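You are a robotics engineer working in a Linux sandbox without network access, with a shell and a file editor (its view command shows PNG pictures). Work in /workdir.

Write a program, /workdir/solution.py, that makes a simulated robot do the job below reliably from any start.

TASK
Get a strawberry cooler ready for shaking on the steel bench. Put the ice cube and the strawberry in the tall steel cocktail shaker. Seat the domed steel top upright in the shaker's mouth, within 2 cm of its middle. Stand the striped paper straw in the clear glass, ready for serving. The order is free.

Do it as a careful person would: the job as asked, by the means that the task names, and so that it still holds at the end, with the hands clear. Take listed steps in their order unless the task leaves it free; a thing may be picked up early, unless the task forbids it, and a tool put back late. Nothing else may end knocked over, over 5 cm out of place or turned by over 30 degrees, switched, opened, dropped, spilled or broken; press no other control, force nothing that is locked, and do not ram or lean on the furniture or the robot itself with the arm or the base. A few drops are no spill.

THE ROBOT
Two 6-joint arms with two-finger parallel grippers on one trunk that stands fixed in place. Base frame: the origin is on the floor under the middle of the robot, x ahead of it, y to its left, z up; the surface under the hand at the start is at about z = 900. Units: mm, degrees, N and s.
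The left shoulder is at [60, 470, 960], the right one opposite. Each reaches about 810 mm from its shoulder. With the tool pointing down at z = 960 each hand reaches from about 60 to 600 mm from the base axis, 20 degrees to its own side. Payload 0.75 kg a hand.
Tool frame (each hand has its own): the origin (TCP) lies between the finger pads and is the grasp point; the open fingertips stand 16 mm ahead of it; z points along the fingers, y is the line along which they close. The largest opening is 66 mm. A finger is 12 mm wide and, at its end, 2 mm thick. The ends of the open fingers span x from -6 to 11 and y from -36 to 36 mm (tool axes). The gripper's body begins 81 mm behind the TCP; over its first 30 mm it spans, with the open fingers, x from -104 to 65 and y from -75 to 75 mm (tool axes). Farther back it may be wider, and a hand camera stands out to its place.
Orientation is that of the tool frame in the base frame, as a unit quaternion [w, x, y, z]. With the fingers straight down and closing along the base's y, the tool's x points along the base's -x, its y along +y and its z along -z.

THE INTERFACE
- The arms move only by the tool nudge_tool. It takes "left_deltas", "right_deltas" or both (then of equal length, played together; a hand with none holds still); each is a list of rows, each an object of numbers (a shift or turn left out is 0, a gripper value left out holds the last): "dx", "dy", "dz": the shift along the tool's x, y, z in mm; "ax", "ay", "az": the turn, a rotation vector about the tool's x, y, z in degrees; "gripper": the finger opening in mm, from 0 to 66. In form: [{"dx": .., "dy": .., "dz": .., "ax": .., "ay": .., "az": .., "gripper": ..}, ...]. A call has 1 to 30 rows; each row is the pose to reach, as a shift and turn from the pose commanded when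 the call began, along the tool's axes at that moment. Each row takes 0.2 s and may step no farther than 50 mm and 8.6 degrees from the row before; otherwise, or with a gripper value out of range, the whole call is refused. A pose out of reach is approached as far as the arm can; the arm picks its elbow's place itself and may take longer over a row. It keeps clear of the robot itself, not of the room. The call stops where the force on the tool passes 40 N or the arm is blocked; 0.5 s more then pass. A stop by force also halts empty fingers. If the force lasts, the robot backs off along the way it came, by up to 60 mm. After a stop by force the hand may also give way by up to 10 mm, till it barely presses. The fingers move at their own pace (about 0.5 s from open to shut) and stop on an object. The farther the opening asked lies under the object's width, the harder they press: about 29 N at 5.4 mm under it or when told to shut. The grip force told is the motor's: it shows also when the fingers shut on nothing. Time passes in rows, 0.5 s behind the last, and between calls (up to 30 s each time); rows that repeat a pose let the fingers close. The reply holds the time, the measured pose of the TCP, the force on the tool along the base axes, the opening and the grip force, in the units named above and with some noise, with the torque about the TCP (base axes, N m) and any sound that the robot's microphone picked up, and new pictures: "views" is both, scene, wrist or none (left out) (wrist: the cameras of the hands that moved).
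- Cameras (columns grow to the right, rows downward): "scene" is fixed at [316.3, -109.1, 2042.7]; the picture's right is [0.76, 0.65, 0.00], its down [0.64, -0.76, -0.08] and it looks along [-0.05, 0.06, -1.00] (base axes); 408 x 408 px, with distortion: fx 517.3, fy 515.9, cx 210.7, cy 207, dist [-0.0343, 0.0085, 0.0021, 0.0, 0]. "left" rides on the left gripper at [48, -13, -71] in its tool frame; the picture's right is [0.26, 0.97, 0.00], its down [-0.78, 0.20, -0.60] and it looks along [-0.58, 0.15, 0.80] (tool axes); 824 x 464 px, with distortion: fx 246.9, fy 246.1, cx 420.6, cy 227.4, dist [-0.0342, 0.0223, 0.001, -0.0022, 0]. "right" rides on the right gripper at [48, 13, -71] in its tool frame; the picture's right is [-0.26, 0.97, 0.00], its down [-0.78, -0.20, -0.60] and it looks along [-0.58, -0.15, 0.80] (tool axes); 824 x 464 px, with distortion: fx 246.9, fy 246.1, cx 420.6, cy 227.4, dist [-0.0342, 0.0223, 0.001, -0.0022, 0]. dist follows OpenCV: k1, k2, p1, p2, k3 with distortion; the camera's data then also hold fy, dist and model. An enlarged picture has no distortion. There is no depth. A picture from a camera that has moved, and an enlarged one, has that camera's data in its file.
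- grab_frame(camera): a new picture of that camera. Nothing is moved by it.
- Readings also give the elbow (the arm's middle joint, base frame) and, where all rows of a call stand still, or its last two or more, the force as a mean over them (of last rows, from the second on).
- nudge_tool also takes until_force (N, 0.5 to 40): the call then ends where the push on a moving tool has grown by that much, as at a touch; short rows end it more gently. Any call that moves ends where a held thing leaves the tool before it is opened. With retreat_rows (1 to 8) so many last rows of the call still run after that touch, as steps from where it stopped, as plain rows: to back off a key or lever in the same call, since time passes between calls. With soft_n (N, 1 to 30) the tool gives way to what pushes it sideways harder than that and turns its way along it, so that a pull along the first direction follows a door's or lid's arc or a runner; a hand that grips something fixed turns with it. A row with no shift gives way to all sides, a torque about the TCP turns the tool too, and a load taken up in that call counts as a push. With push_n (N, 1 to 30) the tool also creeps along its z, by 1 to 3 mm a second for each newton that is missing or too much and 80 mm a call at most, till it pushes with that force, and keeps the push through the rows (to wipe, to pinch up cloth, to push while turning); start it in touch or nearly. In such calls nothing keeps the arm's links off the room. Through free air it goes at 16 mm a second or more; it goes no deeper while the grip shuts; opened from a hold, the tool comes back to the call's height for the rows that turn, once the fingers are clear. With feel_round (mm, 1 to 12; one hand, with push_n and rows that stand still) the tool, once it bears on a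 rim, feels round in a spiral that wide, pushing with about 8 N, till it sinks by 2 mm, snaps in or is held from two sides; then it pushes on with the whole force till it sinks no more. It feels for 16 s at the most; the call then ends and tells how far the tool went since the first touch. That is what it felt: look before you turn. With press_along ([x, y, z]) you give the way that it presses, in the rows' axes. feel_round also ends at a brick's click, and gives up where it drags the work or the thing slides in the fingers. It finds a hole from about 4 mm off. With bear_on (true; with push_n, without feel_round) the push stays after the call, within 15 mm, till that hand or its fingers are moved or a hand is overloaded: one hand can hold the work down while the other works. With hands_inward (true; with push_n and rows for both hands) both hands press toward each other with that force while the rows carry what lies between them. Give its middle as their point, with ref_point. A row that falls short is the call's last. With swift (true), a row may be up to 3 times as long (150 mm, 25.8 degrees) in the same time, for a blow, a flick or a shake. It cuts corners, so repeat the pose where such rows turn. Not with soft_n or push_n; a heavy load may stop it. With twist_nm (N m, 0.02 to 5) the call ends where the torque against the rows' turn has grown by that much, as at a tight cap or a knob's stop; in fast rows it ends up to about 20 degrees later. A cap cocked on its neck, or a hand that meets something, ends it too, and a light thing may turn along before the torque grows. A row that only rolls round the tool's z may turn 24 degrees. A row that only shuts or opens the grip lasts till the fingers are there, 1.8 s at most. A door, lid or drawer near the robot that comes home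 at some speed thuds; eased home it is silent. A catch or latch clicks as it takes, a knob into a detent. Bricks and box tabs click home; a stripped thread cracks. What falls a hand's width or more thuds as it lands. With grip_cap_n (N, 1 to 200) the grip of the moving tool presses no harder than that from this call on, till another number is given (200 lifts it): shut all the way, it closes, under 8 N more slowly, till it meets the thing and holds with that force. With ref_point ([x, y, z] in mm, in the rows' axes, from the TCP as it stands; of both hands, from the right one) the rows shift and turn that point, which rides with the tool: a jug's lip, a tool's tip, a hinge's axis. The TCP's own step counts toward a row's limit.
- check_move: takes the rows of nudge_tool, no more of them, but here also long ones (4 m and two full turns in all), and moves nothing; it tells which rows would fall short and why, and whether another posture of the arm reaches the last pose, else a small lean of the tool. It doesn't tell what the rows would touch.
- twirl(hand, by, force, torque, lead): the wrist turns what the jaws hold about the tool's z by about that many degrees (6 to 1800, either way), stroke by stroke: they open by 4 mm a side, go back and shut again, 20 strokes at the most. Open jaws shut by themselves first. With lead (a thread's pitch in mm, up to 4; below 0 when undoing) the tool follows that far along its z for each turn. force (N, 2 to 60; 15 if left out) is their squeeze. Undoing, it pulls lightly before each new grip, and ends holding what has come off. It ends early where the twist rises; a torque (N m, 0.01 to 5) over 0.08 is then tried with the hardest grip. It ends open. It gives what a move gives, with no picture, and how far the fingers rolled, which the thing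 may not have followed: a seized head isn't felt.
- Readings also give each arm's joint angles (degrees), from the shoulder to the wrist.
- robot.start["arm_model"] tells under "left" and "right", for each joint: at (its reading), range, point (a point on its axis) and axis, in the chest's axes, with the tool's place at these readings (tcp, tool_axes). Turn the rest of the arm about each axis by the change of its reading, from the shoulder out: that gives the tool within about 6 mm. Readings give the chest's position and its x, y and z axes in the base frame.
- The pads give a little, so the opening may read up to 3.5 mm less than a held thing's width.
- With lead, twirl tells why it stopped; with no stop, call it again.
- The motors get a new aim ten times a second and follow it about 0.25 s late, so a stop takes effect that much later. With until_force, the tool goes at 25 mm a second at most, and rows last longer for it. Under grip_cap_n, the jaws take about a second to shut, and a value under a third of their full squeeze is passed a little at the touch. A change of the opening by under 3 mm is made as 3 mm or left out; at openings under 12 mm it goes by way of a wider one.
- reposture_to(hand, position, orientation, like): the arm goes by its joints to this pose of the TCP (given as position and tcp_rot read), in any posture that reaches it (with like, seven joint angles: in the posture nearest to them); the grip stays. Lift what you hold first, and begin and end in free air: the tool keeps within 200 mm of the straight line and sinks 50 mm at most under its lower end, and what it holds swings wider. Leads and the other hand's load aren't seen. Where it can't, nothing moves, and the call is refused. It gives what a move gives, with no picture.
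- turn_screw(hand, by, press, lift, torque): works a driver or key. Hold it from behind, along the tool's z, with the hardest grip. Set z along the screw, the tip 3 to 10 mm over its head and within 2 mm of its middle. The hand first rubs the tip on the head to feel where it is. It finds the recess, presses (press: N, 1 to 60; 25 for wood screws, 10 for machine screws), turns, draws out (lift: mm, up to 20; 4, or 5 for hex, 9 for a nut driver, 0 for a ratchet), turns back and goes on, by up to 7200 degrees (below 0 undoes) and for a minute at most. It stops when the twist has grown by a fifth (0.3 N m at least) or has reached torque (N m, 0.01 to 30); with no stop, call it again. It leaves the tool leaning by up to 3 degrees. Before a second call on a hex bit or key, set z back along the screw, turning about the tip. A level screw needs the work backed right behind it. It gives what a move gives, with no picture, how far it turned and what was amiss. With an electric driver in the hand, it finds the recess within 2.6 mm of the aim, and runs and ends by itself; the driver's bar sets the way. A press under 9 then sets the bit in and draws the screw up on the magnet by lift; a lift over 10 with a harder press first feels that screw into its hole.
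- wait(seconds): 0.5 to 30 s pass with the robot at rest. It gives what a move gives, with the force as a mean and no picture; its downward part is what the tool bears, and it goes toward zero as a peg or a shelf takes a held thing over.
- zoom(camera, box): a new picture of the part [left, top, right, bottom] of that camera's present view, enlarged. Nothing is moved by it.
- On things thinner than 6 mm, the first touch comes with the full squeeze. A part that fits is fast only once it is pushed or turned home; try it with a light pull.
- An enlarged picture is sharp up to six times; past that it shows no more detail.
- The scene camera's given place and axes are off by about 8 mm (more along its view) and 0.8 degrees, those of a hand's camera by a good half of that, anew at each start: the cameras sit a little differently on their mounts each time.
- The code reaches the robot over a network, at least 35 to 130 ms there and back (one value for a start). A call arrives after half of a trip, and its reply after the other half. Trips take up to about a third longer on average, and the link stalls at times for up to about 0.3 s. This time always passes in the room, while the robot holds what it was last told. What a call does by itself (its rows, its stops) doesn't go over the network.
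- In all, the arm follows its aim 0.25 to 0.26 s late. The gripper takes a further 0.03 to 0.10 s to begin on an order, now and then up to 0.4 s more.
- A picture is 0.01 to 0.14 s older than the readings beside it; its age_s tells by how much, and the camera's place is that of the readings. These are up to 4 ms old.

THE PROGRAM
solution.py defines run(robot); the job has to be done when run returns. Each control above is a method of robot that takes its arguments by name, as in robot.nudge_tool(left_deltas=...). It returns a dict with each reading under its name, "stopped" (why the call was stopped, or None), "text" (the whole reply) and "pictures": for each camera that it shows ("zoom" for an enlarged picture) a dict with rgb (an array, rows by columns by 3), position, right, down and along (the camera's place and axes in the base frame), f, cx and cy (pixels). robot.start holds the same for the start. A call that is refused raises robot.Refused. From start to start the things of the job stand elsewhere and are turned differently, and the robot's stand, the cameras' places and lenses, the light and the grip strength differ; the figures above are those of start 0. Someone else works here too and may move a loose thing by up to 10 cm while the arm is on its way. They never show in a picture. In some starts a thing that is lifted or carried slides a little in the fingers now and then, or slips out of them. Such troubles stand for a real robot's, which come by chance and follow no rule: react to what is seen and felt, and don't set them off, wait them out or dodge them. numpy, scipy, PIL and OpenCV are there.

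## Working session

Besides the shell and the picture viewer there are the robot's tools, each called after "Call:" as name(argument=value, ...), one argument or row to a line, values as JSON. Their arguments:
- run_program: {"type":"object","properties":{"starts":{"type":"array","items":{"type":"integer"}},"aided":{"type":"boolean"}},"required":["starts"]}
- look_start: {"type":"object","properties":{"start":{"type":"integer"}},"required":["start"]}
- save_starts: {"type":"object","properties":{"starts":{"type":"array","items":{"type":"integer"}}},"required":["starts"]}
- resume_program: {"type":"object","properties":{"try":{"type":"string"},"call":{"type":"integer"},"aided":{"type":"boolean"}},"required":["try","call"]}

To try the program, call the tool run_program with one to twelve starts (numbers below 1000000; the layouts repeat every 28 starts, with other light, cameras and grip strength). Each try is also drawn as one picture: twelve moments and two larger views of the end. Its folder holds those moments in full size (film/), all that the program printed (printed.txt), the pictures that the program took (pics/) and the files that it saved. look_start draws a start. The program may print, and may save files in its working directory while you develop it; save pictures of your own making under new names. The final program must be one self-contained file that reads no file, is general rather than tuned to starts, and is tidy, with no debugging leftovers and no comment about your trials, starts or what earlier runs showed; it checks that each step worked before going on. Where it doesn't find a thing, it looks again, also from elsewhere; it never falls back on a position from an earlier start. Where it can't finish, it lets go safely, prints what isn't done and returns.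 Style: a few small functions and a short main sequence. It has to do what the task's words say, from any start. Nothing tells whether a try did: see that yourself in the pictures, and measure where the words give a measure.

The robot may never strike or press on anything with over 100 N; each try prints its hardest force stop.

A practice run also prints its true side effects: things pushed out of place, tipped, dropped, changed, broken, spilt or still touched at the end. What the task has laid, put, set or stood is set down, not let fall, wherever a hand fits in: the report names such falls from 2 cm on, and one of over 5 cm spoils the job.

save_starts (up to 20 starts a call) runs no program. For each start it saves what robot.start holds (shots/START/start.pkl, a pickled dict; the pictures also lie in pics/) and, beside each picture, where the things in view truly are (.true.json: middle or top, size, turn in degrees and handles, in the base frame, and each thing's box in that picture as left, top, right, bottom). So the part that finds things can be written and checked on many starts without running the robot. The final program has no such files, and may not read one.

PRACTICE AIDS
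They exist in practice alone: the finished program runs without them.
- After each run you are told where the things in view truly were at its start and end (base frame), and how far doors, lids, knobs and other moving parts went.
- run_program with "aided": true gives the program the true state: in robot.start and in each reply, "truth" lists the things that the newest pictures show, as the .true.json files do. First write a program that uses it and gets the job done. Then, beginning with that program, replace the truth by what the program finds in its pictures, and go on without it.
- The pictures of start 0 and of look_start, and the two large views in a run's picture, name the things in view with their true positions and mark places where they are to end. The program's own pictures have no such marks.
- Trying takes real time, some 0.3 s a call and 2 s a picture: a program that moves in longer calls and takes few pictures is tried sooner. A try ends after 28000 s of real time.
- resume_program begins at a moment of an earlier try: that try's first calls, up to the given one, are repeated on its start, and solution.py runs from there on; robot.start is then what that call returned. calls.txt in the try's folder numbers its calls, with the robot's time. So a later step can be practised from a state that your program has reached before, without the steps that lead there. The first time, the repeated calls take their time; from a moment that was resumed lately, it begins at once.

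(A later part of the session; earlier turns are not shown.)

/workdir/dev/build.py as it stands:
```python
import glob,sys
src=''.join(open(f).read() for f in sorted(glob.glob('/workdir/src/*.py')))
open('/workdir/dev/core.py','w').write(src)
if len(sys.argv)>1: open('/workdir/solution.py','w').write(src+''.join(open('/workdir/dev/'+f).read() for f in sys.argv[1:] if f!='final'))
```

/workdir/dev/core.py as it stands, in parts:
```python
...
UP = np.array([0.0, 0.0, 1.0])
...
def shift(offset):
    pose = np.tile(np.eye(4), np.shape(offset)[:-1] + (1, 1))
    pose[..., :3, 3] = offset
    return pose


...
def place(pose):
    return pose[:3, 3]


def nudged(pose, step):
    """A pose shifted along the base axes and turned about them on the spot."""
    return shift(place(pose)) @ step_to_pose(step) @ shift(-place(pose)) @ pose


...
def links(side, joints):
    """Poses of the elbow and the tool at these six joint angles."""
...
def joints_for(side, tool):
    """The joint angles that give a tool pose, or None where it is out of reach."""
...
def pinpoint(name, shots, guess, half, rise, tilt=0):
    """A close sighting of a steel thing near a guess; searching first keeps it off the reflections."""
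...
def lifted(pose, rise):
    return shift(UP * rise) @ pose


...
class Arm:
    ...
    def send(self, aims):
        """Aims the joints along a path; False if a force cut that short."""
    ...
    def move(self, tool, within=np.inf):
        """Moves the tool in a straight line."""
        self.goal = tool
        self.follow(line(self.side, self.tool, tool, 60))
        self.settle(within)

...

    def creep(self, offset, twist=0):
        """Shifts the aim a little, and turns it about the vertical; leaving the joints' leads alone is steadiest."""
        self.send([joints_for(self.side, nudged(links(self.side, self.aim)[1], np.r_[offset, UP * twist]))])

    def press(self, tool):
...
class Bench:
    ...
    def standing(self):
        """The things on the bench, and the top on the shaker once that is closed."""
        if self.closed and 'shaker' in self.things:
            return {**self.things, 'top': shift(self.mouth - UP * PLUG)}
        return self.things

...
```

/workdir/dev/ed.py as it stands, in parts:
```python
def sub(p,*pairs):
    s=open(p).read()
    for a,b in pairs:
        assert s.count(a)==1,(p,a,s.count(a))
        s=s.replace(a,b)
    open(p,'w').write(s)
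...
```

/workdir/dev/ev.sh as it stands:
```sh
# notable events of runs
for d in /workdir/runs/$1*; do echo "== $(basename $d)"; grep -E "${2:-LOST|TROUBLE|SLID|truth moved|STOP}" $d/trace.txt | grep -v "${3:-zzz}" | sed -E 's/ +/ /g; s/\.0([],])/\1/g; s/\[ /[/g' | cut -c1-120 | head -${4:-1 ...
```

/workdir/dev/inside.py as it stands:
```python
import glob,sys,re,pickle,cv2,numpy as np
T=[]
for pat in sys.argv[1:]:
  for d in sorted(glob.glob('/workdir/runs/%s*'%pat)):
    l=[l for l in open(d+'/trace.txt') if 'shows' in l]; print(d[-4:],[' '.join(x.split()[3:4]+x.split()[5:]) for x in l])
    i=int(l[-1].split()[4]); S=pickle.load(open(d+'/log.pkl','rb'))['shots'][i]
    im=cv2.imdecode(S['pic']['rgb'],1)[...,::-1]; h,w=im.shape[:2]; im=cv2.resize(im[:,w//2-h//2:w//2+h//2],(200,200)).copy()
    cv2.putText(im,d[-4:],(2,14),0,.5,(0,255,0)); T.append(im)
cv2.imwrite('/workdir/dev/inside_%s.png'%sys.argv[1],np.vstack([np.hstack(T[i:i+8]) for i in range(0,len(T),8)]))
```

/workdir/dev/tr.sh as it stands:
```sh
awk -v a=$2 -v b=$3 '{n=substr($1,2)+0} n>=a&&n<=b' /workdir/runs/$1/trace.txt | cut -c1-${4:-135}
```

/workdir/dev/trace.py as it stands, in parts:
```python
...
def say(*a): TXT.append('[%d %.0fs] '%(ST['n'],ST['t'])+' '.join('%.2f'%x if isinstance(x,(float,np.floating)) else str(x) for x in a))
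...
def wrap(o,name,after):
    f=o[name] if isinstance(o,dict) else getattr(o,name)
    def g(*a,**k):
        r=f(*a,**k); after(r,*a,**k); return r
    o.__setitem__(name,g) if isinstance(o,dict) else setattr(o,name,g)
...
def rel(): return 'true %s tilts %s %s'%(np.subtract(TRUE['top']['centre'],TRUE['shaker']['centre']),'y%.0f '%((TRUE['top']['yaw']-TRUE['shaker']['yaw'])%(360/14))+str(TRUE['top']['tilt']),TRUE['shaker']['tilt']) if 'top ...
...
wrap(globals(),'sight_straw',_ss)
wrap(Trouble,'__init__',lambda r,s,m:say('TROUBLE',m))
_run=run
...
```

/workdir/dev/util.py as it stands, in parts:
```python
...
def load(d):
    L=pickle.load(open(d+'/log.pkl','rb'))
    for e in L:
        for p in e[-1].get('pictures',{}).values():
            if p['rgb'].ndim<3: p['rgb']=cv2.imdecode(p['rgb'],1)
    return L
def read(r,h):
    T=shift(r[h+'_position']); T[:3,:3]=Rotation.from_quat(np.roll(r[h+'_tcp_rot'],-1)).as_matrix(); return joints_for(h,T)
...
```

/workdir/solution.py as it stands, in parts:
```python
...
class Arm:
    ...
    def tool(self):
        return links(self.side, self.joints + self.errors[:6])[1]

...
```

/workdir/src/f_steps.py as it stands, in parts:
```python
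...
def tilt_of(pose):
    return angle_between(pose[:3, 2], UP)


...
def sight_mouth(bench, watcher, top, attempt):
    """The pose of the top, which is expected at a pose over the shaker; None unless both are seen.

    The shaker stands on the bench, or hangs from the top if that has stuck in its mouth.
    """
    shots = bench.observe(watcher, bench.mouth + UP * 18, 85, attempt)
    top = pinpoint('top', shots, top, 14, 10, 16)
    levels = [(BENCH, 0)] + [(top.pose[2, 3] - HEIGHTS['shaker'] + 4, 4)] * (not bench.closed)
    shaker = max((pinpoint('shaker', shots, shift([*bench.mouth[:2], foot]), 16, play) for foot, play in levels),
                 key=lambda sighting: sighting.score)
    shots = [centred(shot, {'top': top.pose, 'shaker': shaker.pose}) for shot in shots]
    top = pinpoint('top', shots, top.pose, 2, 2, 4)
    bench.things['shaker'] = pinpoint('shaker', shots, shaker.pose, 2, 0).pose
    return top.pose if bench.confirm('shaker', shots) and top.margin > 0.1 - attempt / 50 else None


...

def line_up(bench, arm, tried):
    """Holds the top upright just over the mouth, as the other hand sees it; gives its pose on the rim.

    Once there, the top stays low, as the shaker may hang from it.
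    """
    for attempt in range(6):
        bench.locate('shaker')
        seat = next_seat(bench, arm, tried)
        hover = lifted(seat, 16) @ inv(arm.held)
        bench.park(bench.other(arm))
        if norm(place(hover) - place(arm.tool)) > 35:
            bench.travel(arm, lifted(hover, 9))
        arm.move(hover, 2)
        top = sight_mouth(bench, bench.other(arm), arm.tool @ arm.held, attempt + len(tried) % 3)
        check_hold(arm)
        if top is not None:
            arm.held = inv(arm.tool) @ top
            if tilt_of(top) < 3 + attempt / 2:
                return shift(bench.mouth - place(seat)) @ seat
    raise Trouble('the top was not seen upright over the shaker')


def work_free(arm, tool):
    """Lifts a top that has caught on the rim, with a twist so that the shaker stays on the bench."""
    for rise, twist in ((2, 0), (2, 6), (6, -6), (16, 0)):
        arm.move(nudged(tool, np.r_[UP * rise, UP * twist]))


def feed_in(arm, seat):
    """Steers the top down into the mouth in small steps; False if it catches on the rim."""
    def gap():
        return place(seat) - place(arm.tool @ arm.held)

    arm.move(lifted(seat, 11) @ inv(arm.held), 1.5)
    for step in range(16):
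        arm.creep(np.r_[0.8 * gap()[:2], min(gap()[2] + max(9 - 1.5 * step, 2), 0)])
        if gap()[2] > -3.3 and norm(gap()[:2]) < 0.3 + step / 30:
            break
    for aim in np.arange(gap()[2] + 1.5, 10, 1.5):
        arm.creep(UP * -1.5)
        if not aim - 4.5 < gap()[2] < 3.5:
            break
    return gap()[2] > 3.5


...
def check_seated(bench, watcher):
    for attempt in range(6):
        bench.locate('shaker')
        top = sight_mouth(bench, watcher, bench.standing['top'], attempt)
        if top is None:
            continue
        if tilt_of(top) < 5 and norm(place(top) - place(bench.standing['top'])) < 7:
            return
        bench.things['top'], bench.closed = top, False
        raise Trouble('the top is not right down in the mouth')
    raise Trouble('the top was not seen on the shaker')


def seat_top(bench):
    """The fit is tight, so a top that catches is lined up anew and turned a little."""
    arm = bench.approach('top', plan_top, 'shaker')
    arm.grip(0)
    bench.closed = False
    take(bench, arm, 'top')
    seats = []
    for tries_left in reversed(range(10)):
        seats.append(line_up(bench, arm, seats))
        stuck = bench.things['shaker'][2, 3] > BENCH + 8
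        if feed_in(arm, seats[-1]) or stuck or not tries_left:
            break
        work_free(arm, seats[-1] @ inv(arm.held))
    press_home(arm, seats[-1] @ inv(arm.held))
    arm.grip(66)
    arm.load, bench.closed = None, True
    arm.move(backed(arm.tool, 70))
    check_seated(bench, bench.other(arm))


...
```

```bash
cd /workdir/dev && cat ed.py && python3 - <<'E'
from ed import *
sub(D,('''    def creep(self, offset, twist=0):
        """Shifts the aim a little, and turns it about the vertical; leaving the joints' leads alone is steadiest."""
        self.send([joints_for(self.side, nudged(links(self.side, self.aim)[1], np.r_[offset, UP * twist]))])
''','''    def creep(self, offset):
        """Shifts the aim a little; leaving the joints' leads as they are is steadiest."""
        self.send([joints_for(self.side, shift(offset) @ links(self.side, self.aim)[1])])
'''))
sub(F,('''def line_up(bench, arm, tried):
    """Holds the top upright just over the mouth, as the other hand sees it; gives its pose on the rim.
''','''def line_up(bench, arm, tried, height):
    """Holds the top upright at a height over the mouth, as the other hand sees it; gives its pose on the rim.
'''),
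('hover = lifted(seat, 16) @ inv(arm.held)','hover = lifted(seat, height) @ inv(arm.held)'),
("top = pinpoint('top', shots, top, 14, 10, 16)","top = pinpoint('top', shots, lifted(top, -4), 14, 14, 16)"),
('''def work_free(arm, tool):
    """Lifts a top that has caught on the rim, with a twist so that the shaker stays on the bench."""
    for rise, twist in ((2, 0), (2, 6), (6, -6), (16, 0)):
        arm.move(nudged(tool, np.r_[UP * rise, UP * twist]))


''',''),
('    return gap()[2] > 3.5\n','    return gap()[2] > 2.5\n'),
('''    seats = []
    for tries_left in reversed(range(10)):
        seats.append(line_up(bench, arm, seats))
''','''    seats = []
    line_up(bench, arm, seats, 25)
    for tries_left in reversed(range(10)):
        seats.append(line_up(bench, arm, seats, 14))
'''),
("        work_free(arm, seats[-1] @ inv(arm.held))\n","        arm.move(lifted(seats[-1], 14) @ inv(arm.held))\n"),
('''        if tilt_of(top) < 5 and norm(place(top) - place(bench.standing['top'])) < 7:
            return
''','''        if tilt_of(top) < 8.5 and norm(place(top) - place(bench.standing['top'])) < 9:
            print(f'the top is in the mouth and leans by {tilt_of(top):.0f} degrees')
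            return
'''))
E
cd /workdir; sed -n '/def sight_mouth/,/the straw$/p' src/f_steps.py
```

```text
def sub(p,*pairs):
    s=open(p).read()
    for a,b in pairs:
        assert s.count(a)==1,(p,a,s.count(a))
        s=s.replace(a,b)
    open(p,'w').write(s)
def between(p,a,b,new):
    s=open(p).read(); i=s.index(a); j=s.index(b,i) if b else len(s); open(p,'w').write(s[:i]+new+s[j:])
A,B,C,D,E,F=['/workdir/src/'+n+'.py' for n in ('a_geometry','b_vision','c_calib','d_arm','e_bench','f_steps')]
def sight_mouth(bench, watcher, top, attempt):
    """The pose of the top, which is expected at a pose over the shaker; None unless both are seen.

    The shaker stands on the bench, or hangs from the top if that has stuck in its mouth.
    """
    shots = bench.observe(watcher, bench.mouth + UP * 18, 85, attempt)
    top = pinpoint('top', shots, lifted(top, -4), 14, 14, 16)
    levels = [(BENCH, 0)] + [(top.pose[2, 3] - HEIGHTS['shaker'] + 4, 4)] * (not bench.closed)
    shaker = max((pinpoint('shaker', shots, shift([*bench.mouth[:2], foot]), 16, play) for foot, play in levels),
                 key=lambda sighting: sighting.score)
    shots = [centred(shot, {'top': top.pose, 'shaker': shaker.pose}) for shot in shots]
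    top = pinpoint('top', shots, top.pose, 2, 2, 4)
    bench.things['shaker'] = pinpoint('shaker', shots, shaker.pose, 2, 0).pose
    return top.pose if bench.confirm('shaker', shots) and top.margin > 0.1 - attempt / 50 else None


def next_seat(bench, arm, tried):
    """A pose of the top on the rim, turned a little from those already tried."""
    options = []
    for cost, pose in settings(bench, arm, arm.held, [(bench.mouth, np.eye(4))], 30):
        turns = np.array([angle_between(pose[:3, 0], old[:3, 0]) for old in tried])
        options.append((cost + 40 * sum(turns < 5) + sum(turns[:1]) / 2, pose))
    return cheapest(options, 'onto the shaker')


def line_up(bench, arm, tried, height):
    """Holds the top upright at a height over the mouth, as the other hand sees it; gives its pose on the rim.

    Once there, the top stays low, as the shaker may hang from it.
    """
    for attempt in range(6):
        bench.locate('shaker')
        seat = next_seat(bench, arm, tried)
        hover = lifted(seat, height) @ inv(arm.held)
        bench.park(bench.other(arm))
        if norm(place(hover) - place(arm.tool)) > 35:
            bench.travel(arm, lifted(hover, 9))
        arm.move(hover, 2)
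        top = sight_mouth(bench, bench.other(arm), arm.tool @ arm.held, attempt + len(tried) % 3)
        check_hold(arm)
        if top is not None:
            arm.held = inv(arm.tool) @ top
            if tilt_of(top) < 3 + attempt / 2:
                return shift(bench.mouth - place(seat)) @ seat
    raise Trouble('the top was not seen upright over the shaker')


def feed_in(arm, seat):
    """Steers the top down into the mouth in small steps; False if it catches on the rim."""
    def gap():
        return place(seat) - place(arm.tool @ arm.held)

    arm.move(lifted(seat, 11) @ inv(arm.held), 1.5)
    for step in range(16):
        arm.creep(np.r_[0.8 * gap()[:2], min(gap()[2] + max(9 - 1.5 * step, 2), 0)])
        if gap()[2] > -3.3 and norm(gap()[:2]) < 0.3 + step / 30:
            break
    for aim in np.arange(gap()[2] + 1.5, 10, 1.5):
        arm.creep(UP * -1.5)
        if not aim - 4.5 < gap()[2] < 3.5:
            break
    return gap()[2] > 2.5


def press_home(arm, tool):
    """Presses the top down from a tool pose with it on the rim, till it sinks no more."""
    for aim in range(6, 31, 3):
        depth = aim - arm.press(lifted(tool, -aim))
        if depth > PLUG + 12:
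            raise Trouble('the top met no shaker')
        if arm.force > 33 and depth < aim - 12 or PLUG - 1.2 < depth < aim - 6:
            break
    arm.ease_off()


def check_seated(bench, watcher):
    for attempt in range(6):
        bench.locate('shaker')
        top = sight_mouth(bench, watcher, bench.standing['top'], attempt)
        if top is None:
            continue
        if tilt_of(top) < 8.5 and norm(place(top) - place(bench.standing['top'])) < 9:
            print(f'the top is in the mouth and leans by {tilt_of(top):.0f} degrees')
            return
        bench.things['top'], bench.closed = top, False
        raise Trouble('the top is not right down in the mouth')
    raise Trouble('the top was not seen on the shaker')


def seat_top(bench):
    """The fit is tight, so a top that catches is lined up anew and turned a little."""
    arm = bench.approach('top', plan_top, 'shaker')
    arm.grip(0)
    bench.closed = False
    take(bench, arm, 'top')
    seats = []
    line_up(bench, arm, seats, 25)
    for tries_left in reversed(range(10)):
        seats.append(line_up(bench, arm, seats, 14))
        stuck = bench.things['shaker'][2, 3] > BENCH + 8
        if feed_in(arm, seats[-1]) or stuck or not tries_left:
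            break
        arm.move(lifted(seats[-1], 14) @ inv(arm.held))
    press_home(arm, seats[-1] @ inv(arm.held))
    arm.grip(66)
    arm.load, bench.closed = None, True
    arm.move(backed(arm.tool, 70))
    check_seated(bench, bench.other(arm))


# ---------------------------------------------------------------- the straw
```

```bash
cd /workdir
python3 - <<'E'
s=open('/workdir/dev/trace.py').read()
if 'feed_in' not in s:
    s=s.replace("wrap(Trouble,","wrap(globals(),'feed_in',lambda r,a,seat:say('feed_in',r,place(seat)-place(a.tool@a.held),rel()))\nwrap(Trouble,")
    open('/workdir/dev/trace.py','w').write(s)
E
python3 dev/build.py trace.py && python3 -c "import ast;ast.parse(open('solution.py').read())"
```

```text
(no output)
```

Call:
run_program(
  starts=[2017,1003,71,72,73,74,75,76],
  aided=true,
)

```text
start 2017: the program ran to its end; ended at 521 s after 257 calls; force stops 0; side effects: none; picture: runs/081_start2017/film.png
truly, at the start (base frame, mm): ice cube middle [345.0, -280.0, 912.0], turned -95.0 degrees; cocktail shaker middle [435.0, -88.0, 971.0], turned -103.0 degrees; hulled strawberry middle [305.0, -108.0, 916.0], turned 111.0 degrees; shaker top middle [447.0, -336.0, 946.0], turned -135.0 degrees; paper straw middle [319.0, -4.0, 904.0], turned -93.0 degrees; water glass top [422.0, 91.0, 912.0], turned 149.0 degrees; mini oven temperature dial middle [554.0, -562.0, 1093.0], turned to 0.0 degrees (shut 0.0, open 270.0); probe thermometer middle [452.0, 385.0, 909.0], turned -93.0 degrees; mini oven timer dial middle [554.0, -562.0, 994.0], turned to 0.0 degrees (shut 0.0, open 270.0); mini oven door middle [579.0, -343.0, 1044.0], turned to -0.0 degrees (shut 0.0, open 88.0); microwave door middle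 [561.0, 296.0, 1051.0], turned to 0.0 degrees (shut 0.0, open 100.0); soup bowl middle [417.0, 788.0, 926.0], turned -92.0 degrees
truly, at the end (base frame, mm): cocktail shaker middle [435.0, -87.0, 971.0], turned -103.0 degrees; shaker top middle [436.0, -87.0, 1078.0], turned -122.0 degrees; paper straw middle [396.0, 106.0, 998.0], turned 52.0 degrees; water glass top [422.0, 91.0, 912.0], turned 149.0 degrees; probe thermometer middle [452.0, 385.0, 909.0], turned -93.0 degrees; microwave door middle [561.0, 296.0, 1051.0], turned to 0.0 degrees (shut 0.0, open 100.0); mini oven door middle [579.0, -343.0, 1044.0], turned to -0.0 degrees (shut 0.0, open 88.0); water glass middle [422.0, 91.0, 949.0], turned 149.0 degrees
truly, parts that move: mini oven temperature dial turns from 0 (shut) to 270 (open) degrees: 0 at the start, 0 to 0 on the way, 0 at the end; mini oven timer dial turns from 0 (shut) to 270 (open) degrees: 0 at the start, 0 to 0 on the way, 0 at the end; mini oven door turns from 0 (shut) to 88 (open) degrees: -0 at the start, -0 to -0 on the way, -0 at the end; microwave door turns from 0 (shut) to 100 (open) degrees: 0 at the start, 0 to 0 on the way, 0 at the end; microwave time dial turns from 0 (shut) to 330 (open) degrees: 0 at the start, 0 to 0 on the way, 0 at the end; microwave start button slides from 0 (shut) to 2 (open) mm: -0 at the start, -0 to -0 on the way, -0 at the end; microwave stop button slides from 0 (shut) to 2 (open) mm: -0 at the start, -0 to -0 on the way, -0 at the end; microwave turntable turns from 0 (shut) to 90 (open) degrees: 0 at the start, 0 to 0 on the way, 0 at the end
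the top is in the mouth and leans by 3 degrees

start 1003: the program ran to its end; ended at 571 s after 294 calls; force stops 0; side effects: none; picture: runs/081_start1003/film.png
truly, at the start (base frame, mm): ice cube middle [472.0, -241.0, 912.0], turned 97.0 degrees; cocktail shaker middle [581.0, -8.0, 971.0], turned -87.0 degrees; hulled strawberry middle [500.0, 99.0, 916.0], turned -115.0 degrees; shaker top middle [538.0, -152.0, 946.0], turned -96.0 degrees; paper straw middle [475.0, 56.0, 904.0], turned -90.0 degrees; water glass top [617.0, 178.0, 912.0], turned -136.0 degrees; probe thermometer middle [591.0, 450.0, 909.0], turned -90.0 degrees; microwave door middle [704.0, 366.0, 1051.0], turned to -0.0 degrees (shut 0.0, open 100.0); mini oven temperature dial middle [734.0, -492.0, 1093.0], turned to 0.0 degrees (shut 0.0, open 270.0)
truly, at the end (base frame, mm): cocktail shaker middle [583.0, -9.0, 971.0], turned -85.0 degrees; shaker top middle [583.0, -9.0, 1078.0], turned -105.0 degrees; paper straw middle [587.0, 179.0, 999.0], turned 73.0 degrees; water glass top [617.0, 178.0, 912.0], turned -136.0 degrees; probe thermometer middle [591.0, 450.0, 909.0], turned -90.0 degrees
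truly, parts that move: microwave door turns from 0 (shut) to 100 (open) degrees: -0 at the start, -0 to -0 on the way, -0 at the end; mini oven temperature dial turns from 0 (shut) to 270 (open) degrees: 0 at the start, 0 to 0 on the way, 0 at the end; mini oven door turns from 0 (shut) to 88 (open) degrees: -0 at the start, -0 to -0 on the way, -0 at the end; microwave time dial turns from 0 (shut) to 330 (open) degrees: 0 at the start, 0 to 0 on the way, 0 at the end; microwave start button slides from 0 (shut) to 2 (open) mm: -0 at the start, -0 to -0 on the way, -0 at the end; mini oven timer dial turns from 0 (shut) to 270 (open) degrees: 0 at the start, 0 to 0 on the way, 0 at the end; microwave stop button slides from 0 (shut) to 2 (open) mm: -0 at the start, -0 to -0 on the way, -0 at the end; microwave turntable turns from 0 (shut) to 90 (open) degrees: 0 at the start, 0 to 0 on the way, 0 at the end
the top is in the mouth and leans by 1 degrees

start 71: the program ran to its end; ended at 565 s after 277 calls; force stops 0; side effects: none; picture: runs/081_start71/film.png
truly, at the start (base frame, mm): ice cube middle [474.0, -166.0, 912.0], turned 19.0 degrees; cocktail shaker middle [500.0, -78.0, 971.0], turned 14.0 degrees; hulled strawberry middle [412.0, -75.0, 916.0], turned -174.0 degrees; shaker top middle [380.0, -217.0, 946.0], turned -177.0 degrees; paper straw middle [383.0, 17.0, 904.0], turned -93.0 degrees; water glass top [444.0, 127.0, 912.0], turned -15.0 degrees; probe thermometer middle [516.0, 407.0, 909.0], turned -93.0 degrees; mini oven temperature dial middle [620.0, -540.0, 1093.0], turned to 0.0 degrees (shut 0.0, open 270.0); mini oven timer dial middle [620.0, -540.0, 994.0], turned to 0.0 degrees (shut 0.0, open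 270.0); microwave door middle [625.0, 318.0, 1051.0], turned to 0.0 degrees (shut 0.0, open 100.0); mini oven door middle [644.0, -321.0, 1044.0], turned to -0.0 degrees (shut 0.0, open 88.0); water glass middle [444.0, 127.0, 949.0], turned -15.0 degrees
truly, at the end (base frame, mm): cocktail shaker middle [502.0, -78.0, 971.0], turned 13.0 degrees; shaker top middle [502.0, -78.0, 1078.0], turned 166.0 degrees; paper straw middle [429.0, 153.0, 998.0], turned 20.0 degrees; water glass top [444.0, 127.0, 912.0], turned -15.0 degrees; probe thermometer middle [516.0, 407.0, 909.0], turned -93.0 degrees; microwave door middle [625.0, 318.0, 1051.0], turned to 0.0 degrees (shut 0.0, open 100.0); mini oven temperature dial middle [620.0, -540.0, 1093.0], turned to 0.0 degrees (shut 0.0, open 270.0); water glass middle [444.0, 127.0, 949.0], turned -15.0 degrees; mini oven door middle [644.0, -321.0, 1044.0], turned to -0.0 degrees (shut 0.0, open 88.0); mini oven timer dial middle [620.0, -540.0, 994.0], turned to 0.0 degrees (shut 0.0, open 270.0)
truly, parts that move: mini oven temperature dial turns from 0 (shut) to 270 (open) degrees: 0 at the start, 0 to 0 on the way, 0 at the end; mini oven timer dial turns from 0 (shut) to 270 (open) degrees: 0 at the start, 0 to 0 on the way, 0 at the end; microwave door turns from 0 (shut) to 100 (open) degrees: 0 at the start, 0 to 0 on the way, 0 at the end; mini oven door turns from 0 (shut) to 88 (open) degrees: -0 at the start, -0 to -0 on the way, -0 at the end; microwave time dial turns from 0 (shut) to 330 (open) degrees: 0 at the start, 0 to 0 on the way, 0 at the end; microwave start button slides from 0 (shut) to 2 (open) mm: -0 at the start, -0 to -0 on the way, -0 at the end; microwave stop button slides from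 0 (shut) to 2 (open) mm: -0 at the start, -0 to -0 on the way, -0 at the end; microwave turntable turns from 0 (shut) to 90 (open) degrees: 0 at the start, 0 to 0 on the way, 0 at the end
the top is in the mouth and leans by 1 degrees

start 72: the program ran to its end; ended at 457 s after 232 calls; force stops 0; side effects: none; picture: runs/081_start72/film.png
truly, at the start (base frame, mm): ice cube middle [281.0, -225.0, 912.0], turned 5.0 degrees; cocktail shaker middle [372.0, -196.0, 971.0], turned -92.0 degrees; hulled strawberry middle [295.0, -100.0, 916.0], turned 150.0 degrees; shaker top middle [304.0, -329.0, 946.0], turned 167.0 degrees; paper straw middle [329.0, -50.0, 904.0], turned -96.0 degrees; water glass top [418.0, 39.0, 912.0], turned 23.0 degrees; probe thermometer middle [482.0, 331.0, 909.0], turned -96.0 degrees; mini oven door middle [571.0, -403.0, 1044.0], turned to -0.0 degrees (shut 0.0, open 88.0); microwave door middle [586.0, 236.0, 1051.0], turned to 0.0 degrees (shut 0.0, open 100.0); soup bowl middle [467.0, 735.0, 926.0], turned -95.0 degrees; mini oven temperature dial middle [535.0, -620.0, 1093.0], turned to 0.0 degrees (shut 0.0, open 270.0); microwave time dial middle [536.0, -4.0, 1057.0], turned to 0.0 degrees (shut 0.0, open 330.0)
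truly, at the end (base frame, mm): cocktail shaker middle [360.0, -110.0, 971.0], turned -89.0 degrees; shaker top middle [361.0, -110.0, 1078.0], turned -170.0 degrees; paper straw middle [406.0, 66.0, 998.0], turned 8.0 degrees; water glass top [418.0, 39.0, 912.0], turned 23.0 degrees; probe thermometer middle [482.0, 331.0, 909.0], turned -96.0 degrees; mini oven door middle [571.0, -403.0, 1044.0], turned to -0.0 degrees (shut 0.0, open 88.0); mini oven temperature dial middle [535.0, -620.0, 1093.0], turned to 0.0 degrees (shut 0.0, open 270.0); microwave door middle [586.0, 236.0, 1051.0], turned to 0.0 degrees (shut 0.0, open 100.0); mini oven timer dial middle [535.0, -620.0, 994.0], turned to 0.0 degrees (shut 0.0, open 270.0)
truly, parts that move: mini oven door turns from 0 (shut) to 88 (open) degrees: -0 at the start, -0 to -0 on the way, -0 at the end; microwave door turns from 0 (shut) to 100 (open) degrees: 0 at the start, 0 to 0 on the way, 0 at the end; mini oven temperature dial turns from 0 (shut) to 270 (open) degrees: 0 at the start, 0 to 0 on the way, 0 at the end; microwave time dial turns from 0 (shut) to 330 (open) degrees: 0 at the start, 0 to 0 on the way, 0 at the end; microwave start button slides from 0 (shut) to 2 (open) mm: -0 at the start, -0 to -0 on the way, -0 at the end; microwave stop button slides from 0 (shut) to 2 (open) mm: -0 at the start, -0 to -0 on the way, -0 at the end; mini oven timer dial turns from 0 (shut) to 270 (open) degrees: 0 at the start, 0 to 0 on the way, 0 at the end; microwave turntable turns from 0 (shut) to 90 (open) degrees: 0 at the start, 0 to 0 on the way, 0 at the end
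the top is in the mouth and leans by 1 degrees

start 73: the program ran to its end; ended at 511 s after 249 calls; force stops 0; side effects: none; picture: runs/081_start73/film.png
truly, at the start (base frame, mm): ice cube middle [450.0, -252.0, 912.0], turned 134.0 degrees; cocktail shaker middle [508.0, -4.0, 971.0], turned -173.0 degrees; hulled strawberry middle [426.0, -20.0, 916.0], turned -113.0 degrees; shaker top middle [523.0, -254.0, 946.0], turned 5.0 degrees; paper straw middle [357.0, 51.0, 904.0], turned -85.0 degrees; water glass top [437.0, 164.0, 912.0], turned -16.0 degrees; probe thermometer middle [437.0, 454.0, 909.0], turned -85.0 degrees; microwave door middle [557.0, 380.0, 1051.0], turned to 0.0 degrees (shut 0.0, open 100.0); mini oven temperature dial middle [665.0, -471.0, 1093.0], turned to 0.0 degrees (shut 0.0, open 270.0); mini oven timer dial middle [665.0, -471.0, 994.0], turned to 0.0 degrees (shut 0.0, open 270.0); water glass middle [437.0, 164.0, 949.0], turned -16.0 degrees; microwave time dial middle [552.0, 134.0, 1057.0], turned to 0.0 degrees (shut 0.0, open 330.0); mini oven door middle [660.0, -251.0, 1044.0], turned to -0.0 degrees (shut 0.0, open 88.0)
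truly, at the end (base frame, mm): cocktail shaker middle [507.0, -5.0, 971.0], turned -172.0 degrees; shaker top middle [507.0, -5.0, 1078.0], turned 58.0 degrees; paper straw middle [408.0, 172.0, 998.0], turned 61.0 degrees; water glass top [437.0, 164.0, 912.0], turned -16.0 degrees; probe thermometer middle [437.0, 454.0, 909.0], turned -85.0 degrees; microwave door middle [557.0, 380.0, 1051.0], turned to 0.0 degrees (shut 0.0, open 100.0); water glass middle [437.0, 164.0, 949.0], turned -16.0 degrees; microwave time dial middle [552.0, 134.0, 1057.0], turned to 0.0 degrees (shut 0.0, open 330.0); mini oven temperature dial middle [665.0, -471.0, 1093.0], turned to 0.0 degrees (shut 0.0, open 270.0); microwave stop button middle [560.0, 157.0, 950.0], slid to -0.0 (shut 0.0, open 2.0)
truly, parts that move: microwave door turns from 0 (shut) to 100 (open) degrees: 0 at the start, 0 to 0 on the way, 0 at the end; mini oven temperature dial turns from 0 (shut) to 270 (open) degrees: 0 at the start, 0 to 0 on the way, 0 at the end; mini oven timer dial turns from 0 (shut) to 270 (open) degrees: 0 at the start, 0 to 0 on the way, 0 at the end; microwave time dial turns from 0 (shut) to 330 (open) degrees: 0 at the start, 0 to 0 on the way, 0 at the end; mini oven door turns from 0 (shut) to 88 (open) degrees: -0 at the start, -0 to -0 on the way, -0 at the end; microwave start button slides from 0 (shut) to 2 (open) mm: -0 at the start, -0 to -0 on the way, -0 at the end; microwave stop button slides from 0 (shut) to 2 (open) mm: -0 at the start, -0 to -0 on the way, -0 at the end; microwave turntable turns from 0 (shut) to 90 (open) degrees: 0 at the start, 0 to 0 on the way, 0 at the end
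the top is in the mouth and leans by 3 degrees

start 74: the program ran to its end; ended at 487 s after 242 calls; force stops 0; side effects: none; picture: runs/081_start74/film.png
truly, at the start (base frame, mm): ice cube middle [363.0, -318.0, 912.0], turned -47.0 degrees; cocktail shaker middle [542.0, -103.0, 971.0], turned -95.0 degrees; hulled strawberry middle [469.0, -82.0, 916.0], turned 92.0 degrees; shaker top middle [470.0, -216.0, 946.0], turned -175.0 degrees; paper straw middle [412.0, 1.0, 904.0], turned -96.0 degrees; water glass top [555.0, 134.0, 912.0], turned 76.0 degrees; mini oven temperature dial middle [614.0, -570.0, 1093.0], turned to 0.0 degrees (shut 0.0, open 270.0); probe thermometer middle [568.0, 382.0, 909.0], turned -96.0 degrees; mini oven timer dial middle [614.0, -570.0, 994.0], turned to 0.0 degrees (shut 0.0, open 270.0); mini oven door middle [652.0, -353.0, 1044.0], turned to -0.0 degrees (shut 0.0, open 88.0); microwave door middle [671.0, 286.0, 1051.0], turned to 0.0 degrees (shut 0.0, open 100.0)
truly, at the end (base frame, mm): cocktail shaker middle [542.0, -102.0, 971.0], turned -95.0 degrees; shaker top middle [542.0, -103.0, 1079.0], turned 164.0 degrees; paper straw middle [526.0, 141.0, 998.0], turned 72.0 degrees; water glass top [555.0, 134.0, 912.0], turned 76.0 degrees; probe thermometer middle [568.0, 382.0, 909.0], turned -96.0 degrees; mini oven temperature dial middle [614.0, -570.0, 1093.0], turned to 0.0 degrees (shut 0.0, open 270.0); mini oven door middle [652.0, -353.0, 1044.0], turned to -0.0 degrees (shut 0.0, open 88.0); mini oven timer dial middle [614.0, -570.0, 994.0], turned to 0.0 degrees (shut 0.0, open 270.0)
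truly, parts that move: mini oven temperature dial turns from 0 (shut) to 270 (open) degrees: 0 at the start, 0 to 0 on the way, 0 at the end; mini oven timer dial turns from 0 (shut) to 270 (open) degrees: 0 at the start, 0 to 0 on the way, 0 at the end; mini oven door turns from 0 (shut) to 88 (open) degrees: -0 at the start, -0 to -0 on the way, -0 at the end; microwave door turns from 0 (shut) to 100 (open) degrees: 0 at the start, 0 to 0 on the way, 0 at the end; microwave time dial turns from 0 (shut) to 330 (open) degrees: 0 at the start, 0 to 0 on the way, 0 at the end; microwave start button slides from 0 (shut) to 2 (open) mm: -0 at the start, -0 to -0 on the way, -0 at the end; microwave stop button slides from 0 (shut) to 2 (open) mm: -0 at the start, -0 to -0 on the way, -0 at the end; microwave turntable turns from 0 (shut) to 90 (open) degrees: 0 at the start, 0 to 0 on the way, 0 at the end
the top is in the mouth and leans by 1 degrees

start 75: the program ran to its end; ended at 576 s after 294 calls; force stops 0; side effects: none; picture: runs/081_start75/film.png
truly, at the start (base frame, mm): ice cube middle [368.0, -211.0, 912.0], turned -155.0 degrees; cocktail shaker middle [519.0, -182.0, 971.0], turned -172.0 degrees; hulled strawberry middle [433.0, -165.0, 916.0], turned -46.0 degrees; shaker top middle [485.0, -344.0, 946.0], turned -84.0 degrees; paper straw middle [418.0, -29.0, 904.0], turned -97.0 degrees; water glass top [516.0, 119.0, 912.0], turned -116.0 degrees; probe thermometer middle [579.0, 349.0, 909.0], turned -97.0 degrees; mini oven door middle [653.0, -386.0, 1044.0], turned to -0.0 degrees (shut 0.0, open 88.0)
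truly, at the end (base frame, mm): cocktail shaker middle [519.0, -182.0, 971.0], turned -172.0 degrees; shaker top middle [519.0, -182.0, 1078.0], turned -62.0 degrees; paper straw middle [504.0, 147.0, 999.0], turned 42.0 degrees; water glass top [516.0, 119.0, 912.0], turned -116.0 degrees; probe thermometer middle [579.0, 349.0, 909.0], turned -97.0 degrees; mini oven temperature dial middle [612.0, -603.0, 1093.0], turned to 0.0 degrees (shut 0.0, open 270.0); mini oven door middle [653.0, -386.0, 1044.0], turned to -0.0 degrees (shut 0.0, open 88.0); mini oven timer dial middle [612.0, -603.0, 994.0], turned to 0.0 degrees (shut 0.0, open 270.0); water glass middle [516.0, 119.0, 949.0], turned -116.0 degrees
truly, parts that move: mini oven door turns from 0 (shut) to 88 (open) degrees: -0 at the start, -0 to -0 on the way, -0 at the end; microwave time dial turns from 0 (shut) to 330 (open) degrees: 0 at the start, 0 to 0 on the way, 0 at the end; microwave start button slides from 0 (shut) to 2 (open) mm: -0 at the start, -0 to -0 on the way, -0 at the end; mini oven temperature dial turns from 0 (shut) to 270 (open) degrees: 0 at the start, 0 to 0 on the way, 0 at the end; mini oven timer dial turns from 0 (shut) to 270 (open) degrees: 0 at the start, 0 to 0 on the way, 0 at the end; microwave stop button slides from 0 (shut) to 2 (open) mm: -0 at the start, -0 to -0 on the way, -0 at the end; microwave door turns from 0 (shut) to 100 (open) degrees: 0 at the start, 0 to 0 on the way, 0 at the end; microwave turntable turns from 0 (shut) to 90 (open) degrees: 0 at the start, 0 to 0 on the way, 0 at the end
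the top is in the mouth and leans by 1 degrees

start 76: the program ran to its end; ended at 605 s after 309 calls; force stops 0; side effects: none; picture: runs/081_start76/film.png
truly, at the start (base frame, mm): ice cube middle [343.0, -250.0, 912.0], turned -153.0 degrees; cocktail shaker middle [467.0, -44.0, 971.0], turned 5.0 degrees; hulled strawberry middle [349.0, -153.0, 916.0], turned -67.0 degrees; shaker top middle [472.0, -253.0, 946.0], turned -9.0 degrees; paper straw middle [366.0, 49.0, 904.0], turned -90.0 degrees; water glass top [496.0, 175.0, 912.0], turned 13.0 degrees; probe thermometer middle [480.0, 444.0, 909.0], turned -90.0 degrees; microwave door middle [593.0, 360.0, 1051.0], turned to 0.0 degrees (shut 0.0, open 100.0); mini oven temperature dial middle [629.0, -497.0, 1093.0], turned to 0.0 degrees (shut 0.0, open 270.0); mini oven timer dial middle [629.0, -497.0, 994.0], turned to 0.0 degrees (shut 0.0, open 270.0); mini oven door middle [643.0, -277.0, 1044.0], turned to -0.0 degrees (shut 0.0, open 88.0); water glass middle [496.0, 175.0, 949.0], turned 13.0 degrees
truly, at the end (base frame, mm): shaker top middle [463.0, -41.0, 1078.0], turned 48.0 degrees; paper straw middle [480.0, 198.0, 1000.0], turned 41.0 degrees; water glass top [496.0, 175.0, 912.0], turned 13.0 degrees; probe thermometer middle [480.0, 444.0, 909.0], turned -90.0 degrees; microwave door middle [593.0, 360.0, 1051.0], turned to 0.0 degrees (shut 0.0, open 100.0); mini oven temperature dial middle [629.0, -497.0, 1093.0], turned to 0.0 degrees (shut 0.0, open 270.0); water glass middle [496.0, 175.0, 949.0], turned 13.0 degrees; mini oven timer dial middle [629.0, -497.0, 994.0], turned to 0.0 degrees (shut 0.0, open 270.0); mini oven door middle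 [643.0, -277.0, 1044.0], turned to -0.0 degrees (shut 0.0, open 88.0); microwave time dial middle [568.0, 116.0, 1057.0], turned to 0.0 degrees (shut 0.0, open 330.0)
truly, parts that move: microwave door turns from 0 (shut) to 100 (open) degrees: 0 at the start, 0 to 0 on the way, 0 at the end; mini oven temperature dial turns from 0 (shut) to 270 (open) degrees: 0 at the start, 0 to 0 on the way, 0 at the end; mini oven timer dial turns from 0 (shut) to 270 (open) degrees: 0 at the start, 0 to 0 on the way, 0 at the end; mini oven door turns from 0 (shut) to 88 (open) degrees: -0 at the start, -0 to -0 on the way, -0 at the end; microwave time dial turns from 0 (shut) to 330 (open) degrees: 0 at the start, 0 to 0 on the way, 0 at the end; microwave start button slides from 0 (shut) to 2 (open) mm: -0 at the start, -0 to -0 on the way, -0 at the end; microwave stop button slides from 0 (shut) to 2 (open) mm: -0 at the start, -0 to -0 on the way, -0 at the end; microwave turntable turns from 0 (shut) to 90 (open) degrees: 0 at the start, 0 to 0 on the way, 0 at the end
the top is in the mouth and leans by 1 degrees
```

```bash
cd /workdir && sh dev/ev.sh 081 "LOST|TROUBLE|SLID|truth moved|STOP|feed_in" zzz 12; python3 dev/inside.py 081 2>&1 | tail -12
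```

```text
== 081_start1003
[102 237s] truth moved ice [584, -12, 916] [593, -15, 917] 93
[182 385s] feed_in False [-0. -0.1 -0.2] true [-1. 0. 118.] tilts y22 1 0
[212 432s] feed_in True [-1.1 -0.5 3.9] true [1. 1. 114.] tilts y7 0 0
== 081_start2017
[42 136s] truth moved ice [345, -280, 912] [292, -303, 912] 0
[43 136s] LOST ice [18] score 0.04 vis 1.00 err [52.6 23.1 0.6]
[44 140s] truth moved ice [291, -303, 912] [265, -314, 912] 0
[180 390s] feed_in True [0.3 -0.3 2.5] true [-1. 0. 116.] tilts y8 1 0
== 081_start71
[41 137s] LOST ice [17] score 0.30 vis 1.00 err [1. 0.7 0.9]
[177 390s] feed_in False [-0.1 0.3 1.6] true [0. -1. 116.] tilts y14 1 0
[206 439s] truth moved strawberry [497, -83, 941] [503, -67, 940] 108
[207 441s] feed_in True [-1.4 -1.6 3.9] true [1. 1. 113.] tilts y23 0 1
== 081_start72
[17 42s] truth moved shaker [372, -196, 971] [360, -109, 971] 0
[94 220s] truth moved ice [352, -113, 916] [350, -118, 916] 90
[152 318s] feed_in True [-1.1 -0.7 4.5] true [0. 1. 114.] tilts y22 1 0
[211 415s] SLID straw [-0.5 8.1 23.8] in tool [20.2 -2.1 -14.8] tilt 15 grip 7.10 3.40
== 081_start73
[106 248s] truth moved ice [501, 2, 916] [502, 8, 916] 90
[169 367s] feed_in True [0. 0.5 3.3] true [-1. -1. 113.] tilts y24 1 0
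== 081_start74
[162 345s] feed_in True [-2.2 -1. 2.8] true [2. 1. 115.] tilts y3 0 0
[201 405s] STOP stopped in row 3 (left hand): the held thing left the tool; the commanded pose is now the measured one
== 081_start75
[159 344s] feed_in False [-0.2 0.2 2.3] true [0. 1. 115.] tilts y16 1 0
[188 392s] feed_in False [-2.6 -0.5 -3.2] true [2. 1. 121.] tilts y1 1 0
[216 440s] feed_in True [-0.4 0.5 4. ] true [-1. 0. 114.] tilts y7 1 0
== 081_start76
[57 164s] SLID ice [2.9 1.5 -3.9] in tool [0.1 -1.3 4.9] tilt 21 grip 23.50 8.30
[168 366s] feed_in False [-0.6 0.3 1.3] true [0. 0. 117.] tilts y9 1 0
[201 419s] feed_in False [-1.1 0.3 1.3] true [1. 0. 116.] tilts y25 2 0
[202 421s] truth moved ice [473, -49, 916] [469, -48, 916] 90
[202 421s] truth moved shaker [467, -43, 971] [462, -41, 971] 0
[202 421s] truth moved strawberry [474, -41, 940] [469, -40, 940] 108
[235 474s] feed_in True [-0.9 -2.1 3.1] true [0. 1. 115.] tilts y19 1 0
1003 ['ice True 0.12 0.64', 'strawberry True 0.63 0.71']
2017 ['ice True 0.07 0.67', 'strawberry True 0.69 0.08']
rt71 ['ice True 0.06 0.67', 'strawberry True 0.64 0.09']
rt72 ['ice True 0.13 0.70', 'strawberry True 0.53 0.79']
rt73 ['ice True 0.10 0.71', 'strawberry True 0.86 0.76']
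rt74 ['ice True 0.08 0.67', 'strawberry True 0.67 0.71']
rt75 ['ice True 0.12 0.63', 'strawberry True 0.51 0.67']
rt76 ['ice True 0.06 0.76', 'strawberry True 0.61 0.34']
```

```bash
cd /workdir && for r in 2017 73; do echo == $r; grep -E "pinpoint" runs/081_start$r/trace.txt | sed -E 's/ +/ /g; s/\[ /[/g' | cut -c1-140; done
```

```text
== 2017
[153 344s] pinpoint top [47, 49, 51] score 0.73 [430.4 -87.2 1065.6] tilt [0.6 0.3] err [0.5 0.2 -0.9] 0
[153 344s] pinpoint shaker [47, 49, 51] score 0.61 [430.5 -88.1 899.7] tilt [0.1 0. ] err [0.3 0.1 -0.3] 0
[153 344s] pinpoint shaker [47, 49, 51] score 0.24 [435.6 -95.6 931.1] tilt [0.2 0.2] err [5.4 -7.2 31.1] 0
[153 344s] pinpoint top [47, 49, 51] score 0.74 [430.1 -87.1 1065.5] tilt [0.9 0.2] err [0.4 0.3 -1. ] 0
[153 344s] pinpoint shaker [47, 49, 51] score 0.60 [430.3 -87.6 899.7] tilt [0.2 -0.1] err [0.1 0.4 -0.3] 0
[165 365s] pinpoint top [53, 55, 57] score 0.69 [431.7 -88.7 1056.5] tilt [-0.7 0.4] err [0.7 -0.1 -0. ] 1
[165 365s] pinpoint shaker [53, 55, 57] score 0.68 [431.4 -88.2 899.8] tilt [-0.2 0. ] err [0.7 0. -0.2] 0
[165 365s] pinpoint shaker [53, 55, 57] score 0.35 [432.6 -86.1 925.8] tilt [0.1 0.1] err [2.3 2.2 25.8] 0
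[165 365s] pinpoint top [53, 55, 57] score 0.70 [431.1 -88.1 1056.3] tilt [-0.1 -0.1] err [0.6 0. -0.2] 1
[165 365s] pinpoint shaker [53, 55, 57] score 0.68 [431.3 -88.2 900. ] tilt [-0.2 0.1] err [0.6 0.1 -0. ] 0
[197 412s] pinpoint top [59, 61, 63] score 0.66 [430.9 -86.8 1031. ] tilt [0.6 -0.7] err [-0. 0.9 -0.6] 0
[197 412s] pinpoint shaker [59, 61, 63] score 0.55 [431. -87.2 899.5] tilt [0.1 -0. ] err [0.6 0.9 -0.5] 0
[197 412s] pinpoint top [59, 61, 63] score 0.67 [428.9 -85.1 1030.3] tilt [2.5 -2.4] err [-0.4 1.2 -1.3] 0
[197 412s] pinpoint shaker [59, 61, 63] score 0.53 [431.1 -87.1 899.6] tilt [-0. -0.] err [0.6 1.1 -0.4] 0
== 73
[141 317s] pinpoint top [40, 42, 44] score 0.71 [504.1 -5. 1067.1] tilt [0.6 -0.5] err [0.5 -0.4 0.6] 0
[141 317s] pinpoint shaker [40, 42, 44] score 0.65 [507.1 -3.9 900.2] tilt [0.2 0. ] err [1.2 -0.9 0.2] 0
[141 317s] pinpoint shaker [40, 42, 44] score 0.29 [512.7 -9.6 932.9] tilt [-0. -0.] err [6.4 -6.6 32.9] 0
[141 317s] pinpoint top [40, 42, 44] score 0.71 [504.2 -5.4 1067.2] tilt [0.5 -0.1] err [0.4 -0.4 0.7] 0
[141 317s] pinpoint shaker [40, 42, 44] score 0.64 [507.1 -4.1 900.2] tilt [0.2 0.1] err [1.2 -0.9 0.2] 0
[154 343s] pinpoint top [46, 48, 50] score 0.67 [506.3 -3.5 1054.7] tilt [0.2 0.7] err [-0.6 0.2 1.2] 1
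[154 343s] pinpoint shaker [46, 48, 50] score 0.54 [506.1 -1.3 900.1] tilt [-0. -0.6] err [-0. 1.1 0.1] 0
[154 343s] pinpoint shaker [46, 48, 50] score 0.38 [504.4 -5. 924.3] tilt [0. 0.4] err [-1.6 -1.4 24.3] 0
[154 343s] pinpoint top [46, 48, 50] score 0.68 [506.2 -3.5 1054.4] tilt [0.6 0.5] err [-0.4 0. 0.9] 1
[154 343s] pinpoint shaker [46, 48, 50] score 0.54 [505.9 -0.7 900.4] tilt [-0.1 -0.8] err [-0.3 1.4 0.4] 0
[186 393s] pinpoint top [52, 54, 56] score 0.67 [504.8 -2.2 1032.2] tilt [1.4 -1. ] err [-0.1 0. 0.7] 0
[186 393s] pinpoint shaker [52, 54, 56] score 0.50 [507.2 -2.4 900.2] tilt [-0.3 -0.3] err [0.7 0.3 0.2] 0
[186 393s] pinpoint top [52, 54, 56] score 0.66 [503.6 -1. 1031.8] tilt [2.5 -2. ] err [-0.4 0.4 0.2] 0
[186 393s] pinpoint shaker [52, 54, 56] score 0.50 [507.2 -2.1 900.2] tilt [-0.3 -0.5] err [0.7 0.4 0.1] 0
```

```bash
cd /workdir && sh dev/tr.sh 081_start74 190 215 120; sh dev/tr.sh 081_start75 176 190 120; python3 - <<'E'
import pickle,numpy as np
np.set_printoptions(suppress=True,precision=1)
L=pickle.load(open('/workdir/runs/081_start75/log.pkl','rb'))
for i in range(173,189):
    k,kw,r=L['calls'][i]
    if k=='nudge_tool': print(i+1,np.array(r['right_position']),np.array(r['right_ft_force']),np.array(r['right_joint angles']))
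E
```

```text
[190 388s] confirm straw [60] score 0.72 vis 1.00 err [ 0.1  1.2 -0.4]
[191 390s] grip left 18.20 -> 17.10 0.20
[193 393s] grip left 10.50 -> 9.90 0.00
[194 394s] grip left 18.82 -> 18.90 0.10
[196 397s] grip left 11.90 -> 12.00 0.00
[197 399s] grip left 18.40 -> 18.00 0.10
[198 401s] grip left 11.00 -> 11.70 0.10
[199 402s] grip left 18.12 -> 17.70 0.00
[200 403s] grip left 10.70 -> 10.80 0.00
[201 405s] STOP stopped in row 3 (left hand): the held thing left the tool; the commanded pose is now the measured one
[201 405s] grip left 7.15 -> 7.20 5.40
[203 408s] move left [322.   8. 926.] h-6 l33 off [-0.6 -1.4  8.7] [1.4, -1.5, -7.4]
[205 412s] move left [322.   8. 954.] h-6 l33 off [-0.5 -1.7  5.8] [0.1, 0.9, -8.4]
[207 415s] plan into the glass 1.25
[210 432s] travel left [ 499.  138. 1213.] h-10 l72 off [ 1.9  1.2 -4.3] cost 36.70
[210 432s] plan to look 8.87
[211 437s] travel right [ 262.   19. 1128.] h20 l65 off [  6.4  -0.4 -11.6] cost 9.29
[213 437s] plan to look 8.28
[214 440s] travel right [ 369.  -99. 1182.] h50 l55 off [ 2.   1.8 -1.1] cost 9.25
[188 392s] feed_in False [-2.6 -0.5 -3.2] true [  2.   1. 121.] tilts y1 1 0
[189 394s] move right [ 515. -179. 1139.] h39 l40 off [-0.7 -0.9 -3.2] [-14.2, -9.1, -10.4]
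[189 394s] plan onto the shaker 5.65
[190 399s] travel left [ 250.  400. 1170.] h-15 l10 off [ 0.1 -1.9  0.2] cost 9.57
174 [ 519.1 -180.1 1137.3] [3.9 1.5 6.1] [ 30.   11.    0.   70.6   7.5  57.7 -11.4]
175 [ 518.6 -180.  1131.9] [-0.6 -1.4  0.1] [ 30.1  11.    0.   71.5   7.3  57.2 -11.5]
176 [ 518.6 -180.  1131.8] [-0.3 -0.7 -0.5] [ 30.1  11.    0.   71.5   7.3  57.2 -11.5]
177 [ 517.9 -179.3 1131.7] [7.1 3.  5.6] [ 30.2  11.    0.   71.5   7.2  57.2 -11.4]
178 [ 517.6 -179.4 1129.5] [7.5 5.2 6.2] [ 30.2  11.    0.   71.8   7.2  57.2 -11.4]
179 [ 517.6 -179.4 1129.4] [-0.7  0.9  1.4] [ 30.2  11.    0.   71.8   7.3  57.2 -11.4]
180 [ 517.7 -179.7 1129.4] [-6.4 -2.  -4.6] [ 30.1  11.    0.   71.8   7.3  57.2 -11.4]
181 [ 518.  -180.5 1129.5] [-13.3  -6.6  -9. ] [ 30.   11.    0.   71.8   7.3  57.2 -11.5]
182 [ 518.1 -180.5 1130.3] [-15.6  -7.9 -12. ] [ 30.   11.    0.   71.7   7.3  57.2 -11.5]
183 [ 518.1 -180.5 1130.3] [-14.2  -7.7 -10.8] [ 30.   11.    0.   71.7   7.3  57.2 -11.5]
184 [ 518.8 -180.5 1129.6] [-16.4  -8.2 -10.1] [ 30.   11.1   0.   71.6   7.4  57.2 -11.6]
185 [ 518.9 -180.4 1130.1] [-13.4  -7.2  -7.7] [ 30.   11.1   0.   71.6   7.4  57.2 -11.6]
186 [ 519.  -180.4 1130.1] [-8.1 -5.  -3.3] [ 30.   11.1   0.   71.6   7.4  57.2 -11.6]
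187 [ 519.9 -180.1 1130.8] [-5.1 -3.   0.7] [ 30.   11.1   0.   71.6   7.4  56.9 -11.6]
188 [ 520.4 -179.8 1131. ] [2.6 1.2 7.2] [ 30.   11.1   0.   71.6   7.4  56.6 -11.6]
189 [ 517.5 -181.1 1138.6] [-14.2  -9.1 -10.4] [ 30.   11.1   0.   69.9   7.2  58.9 -11.3]
```

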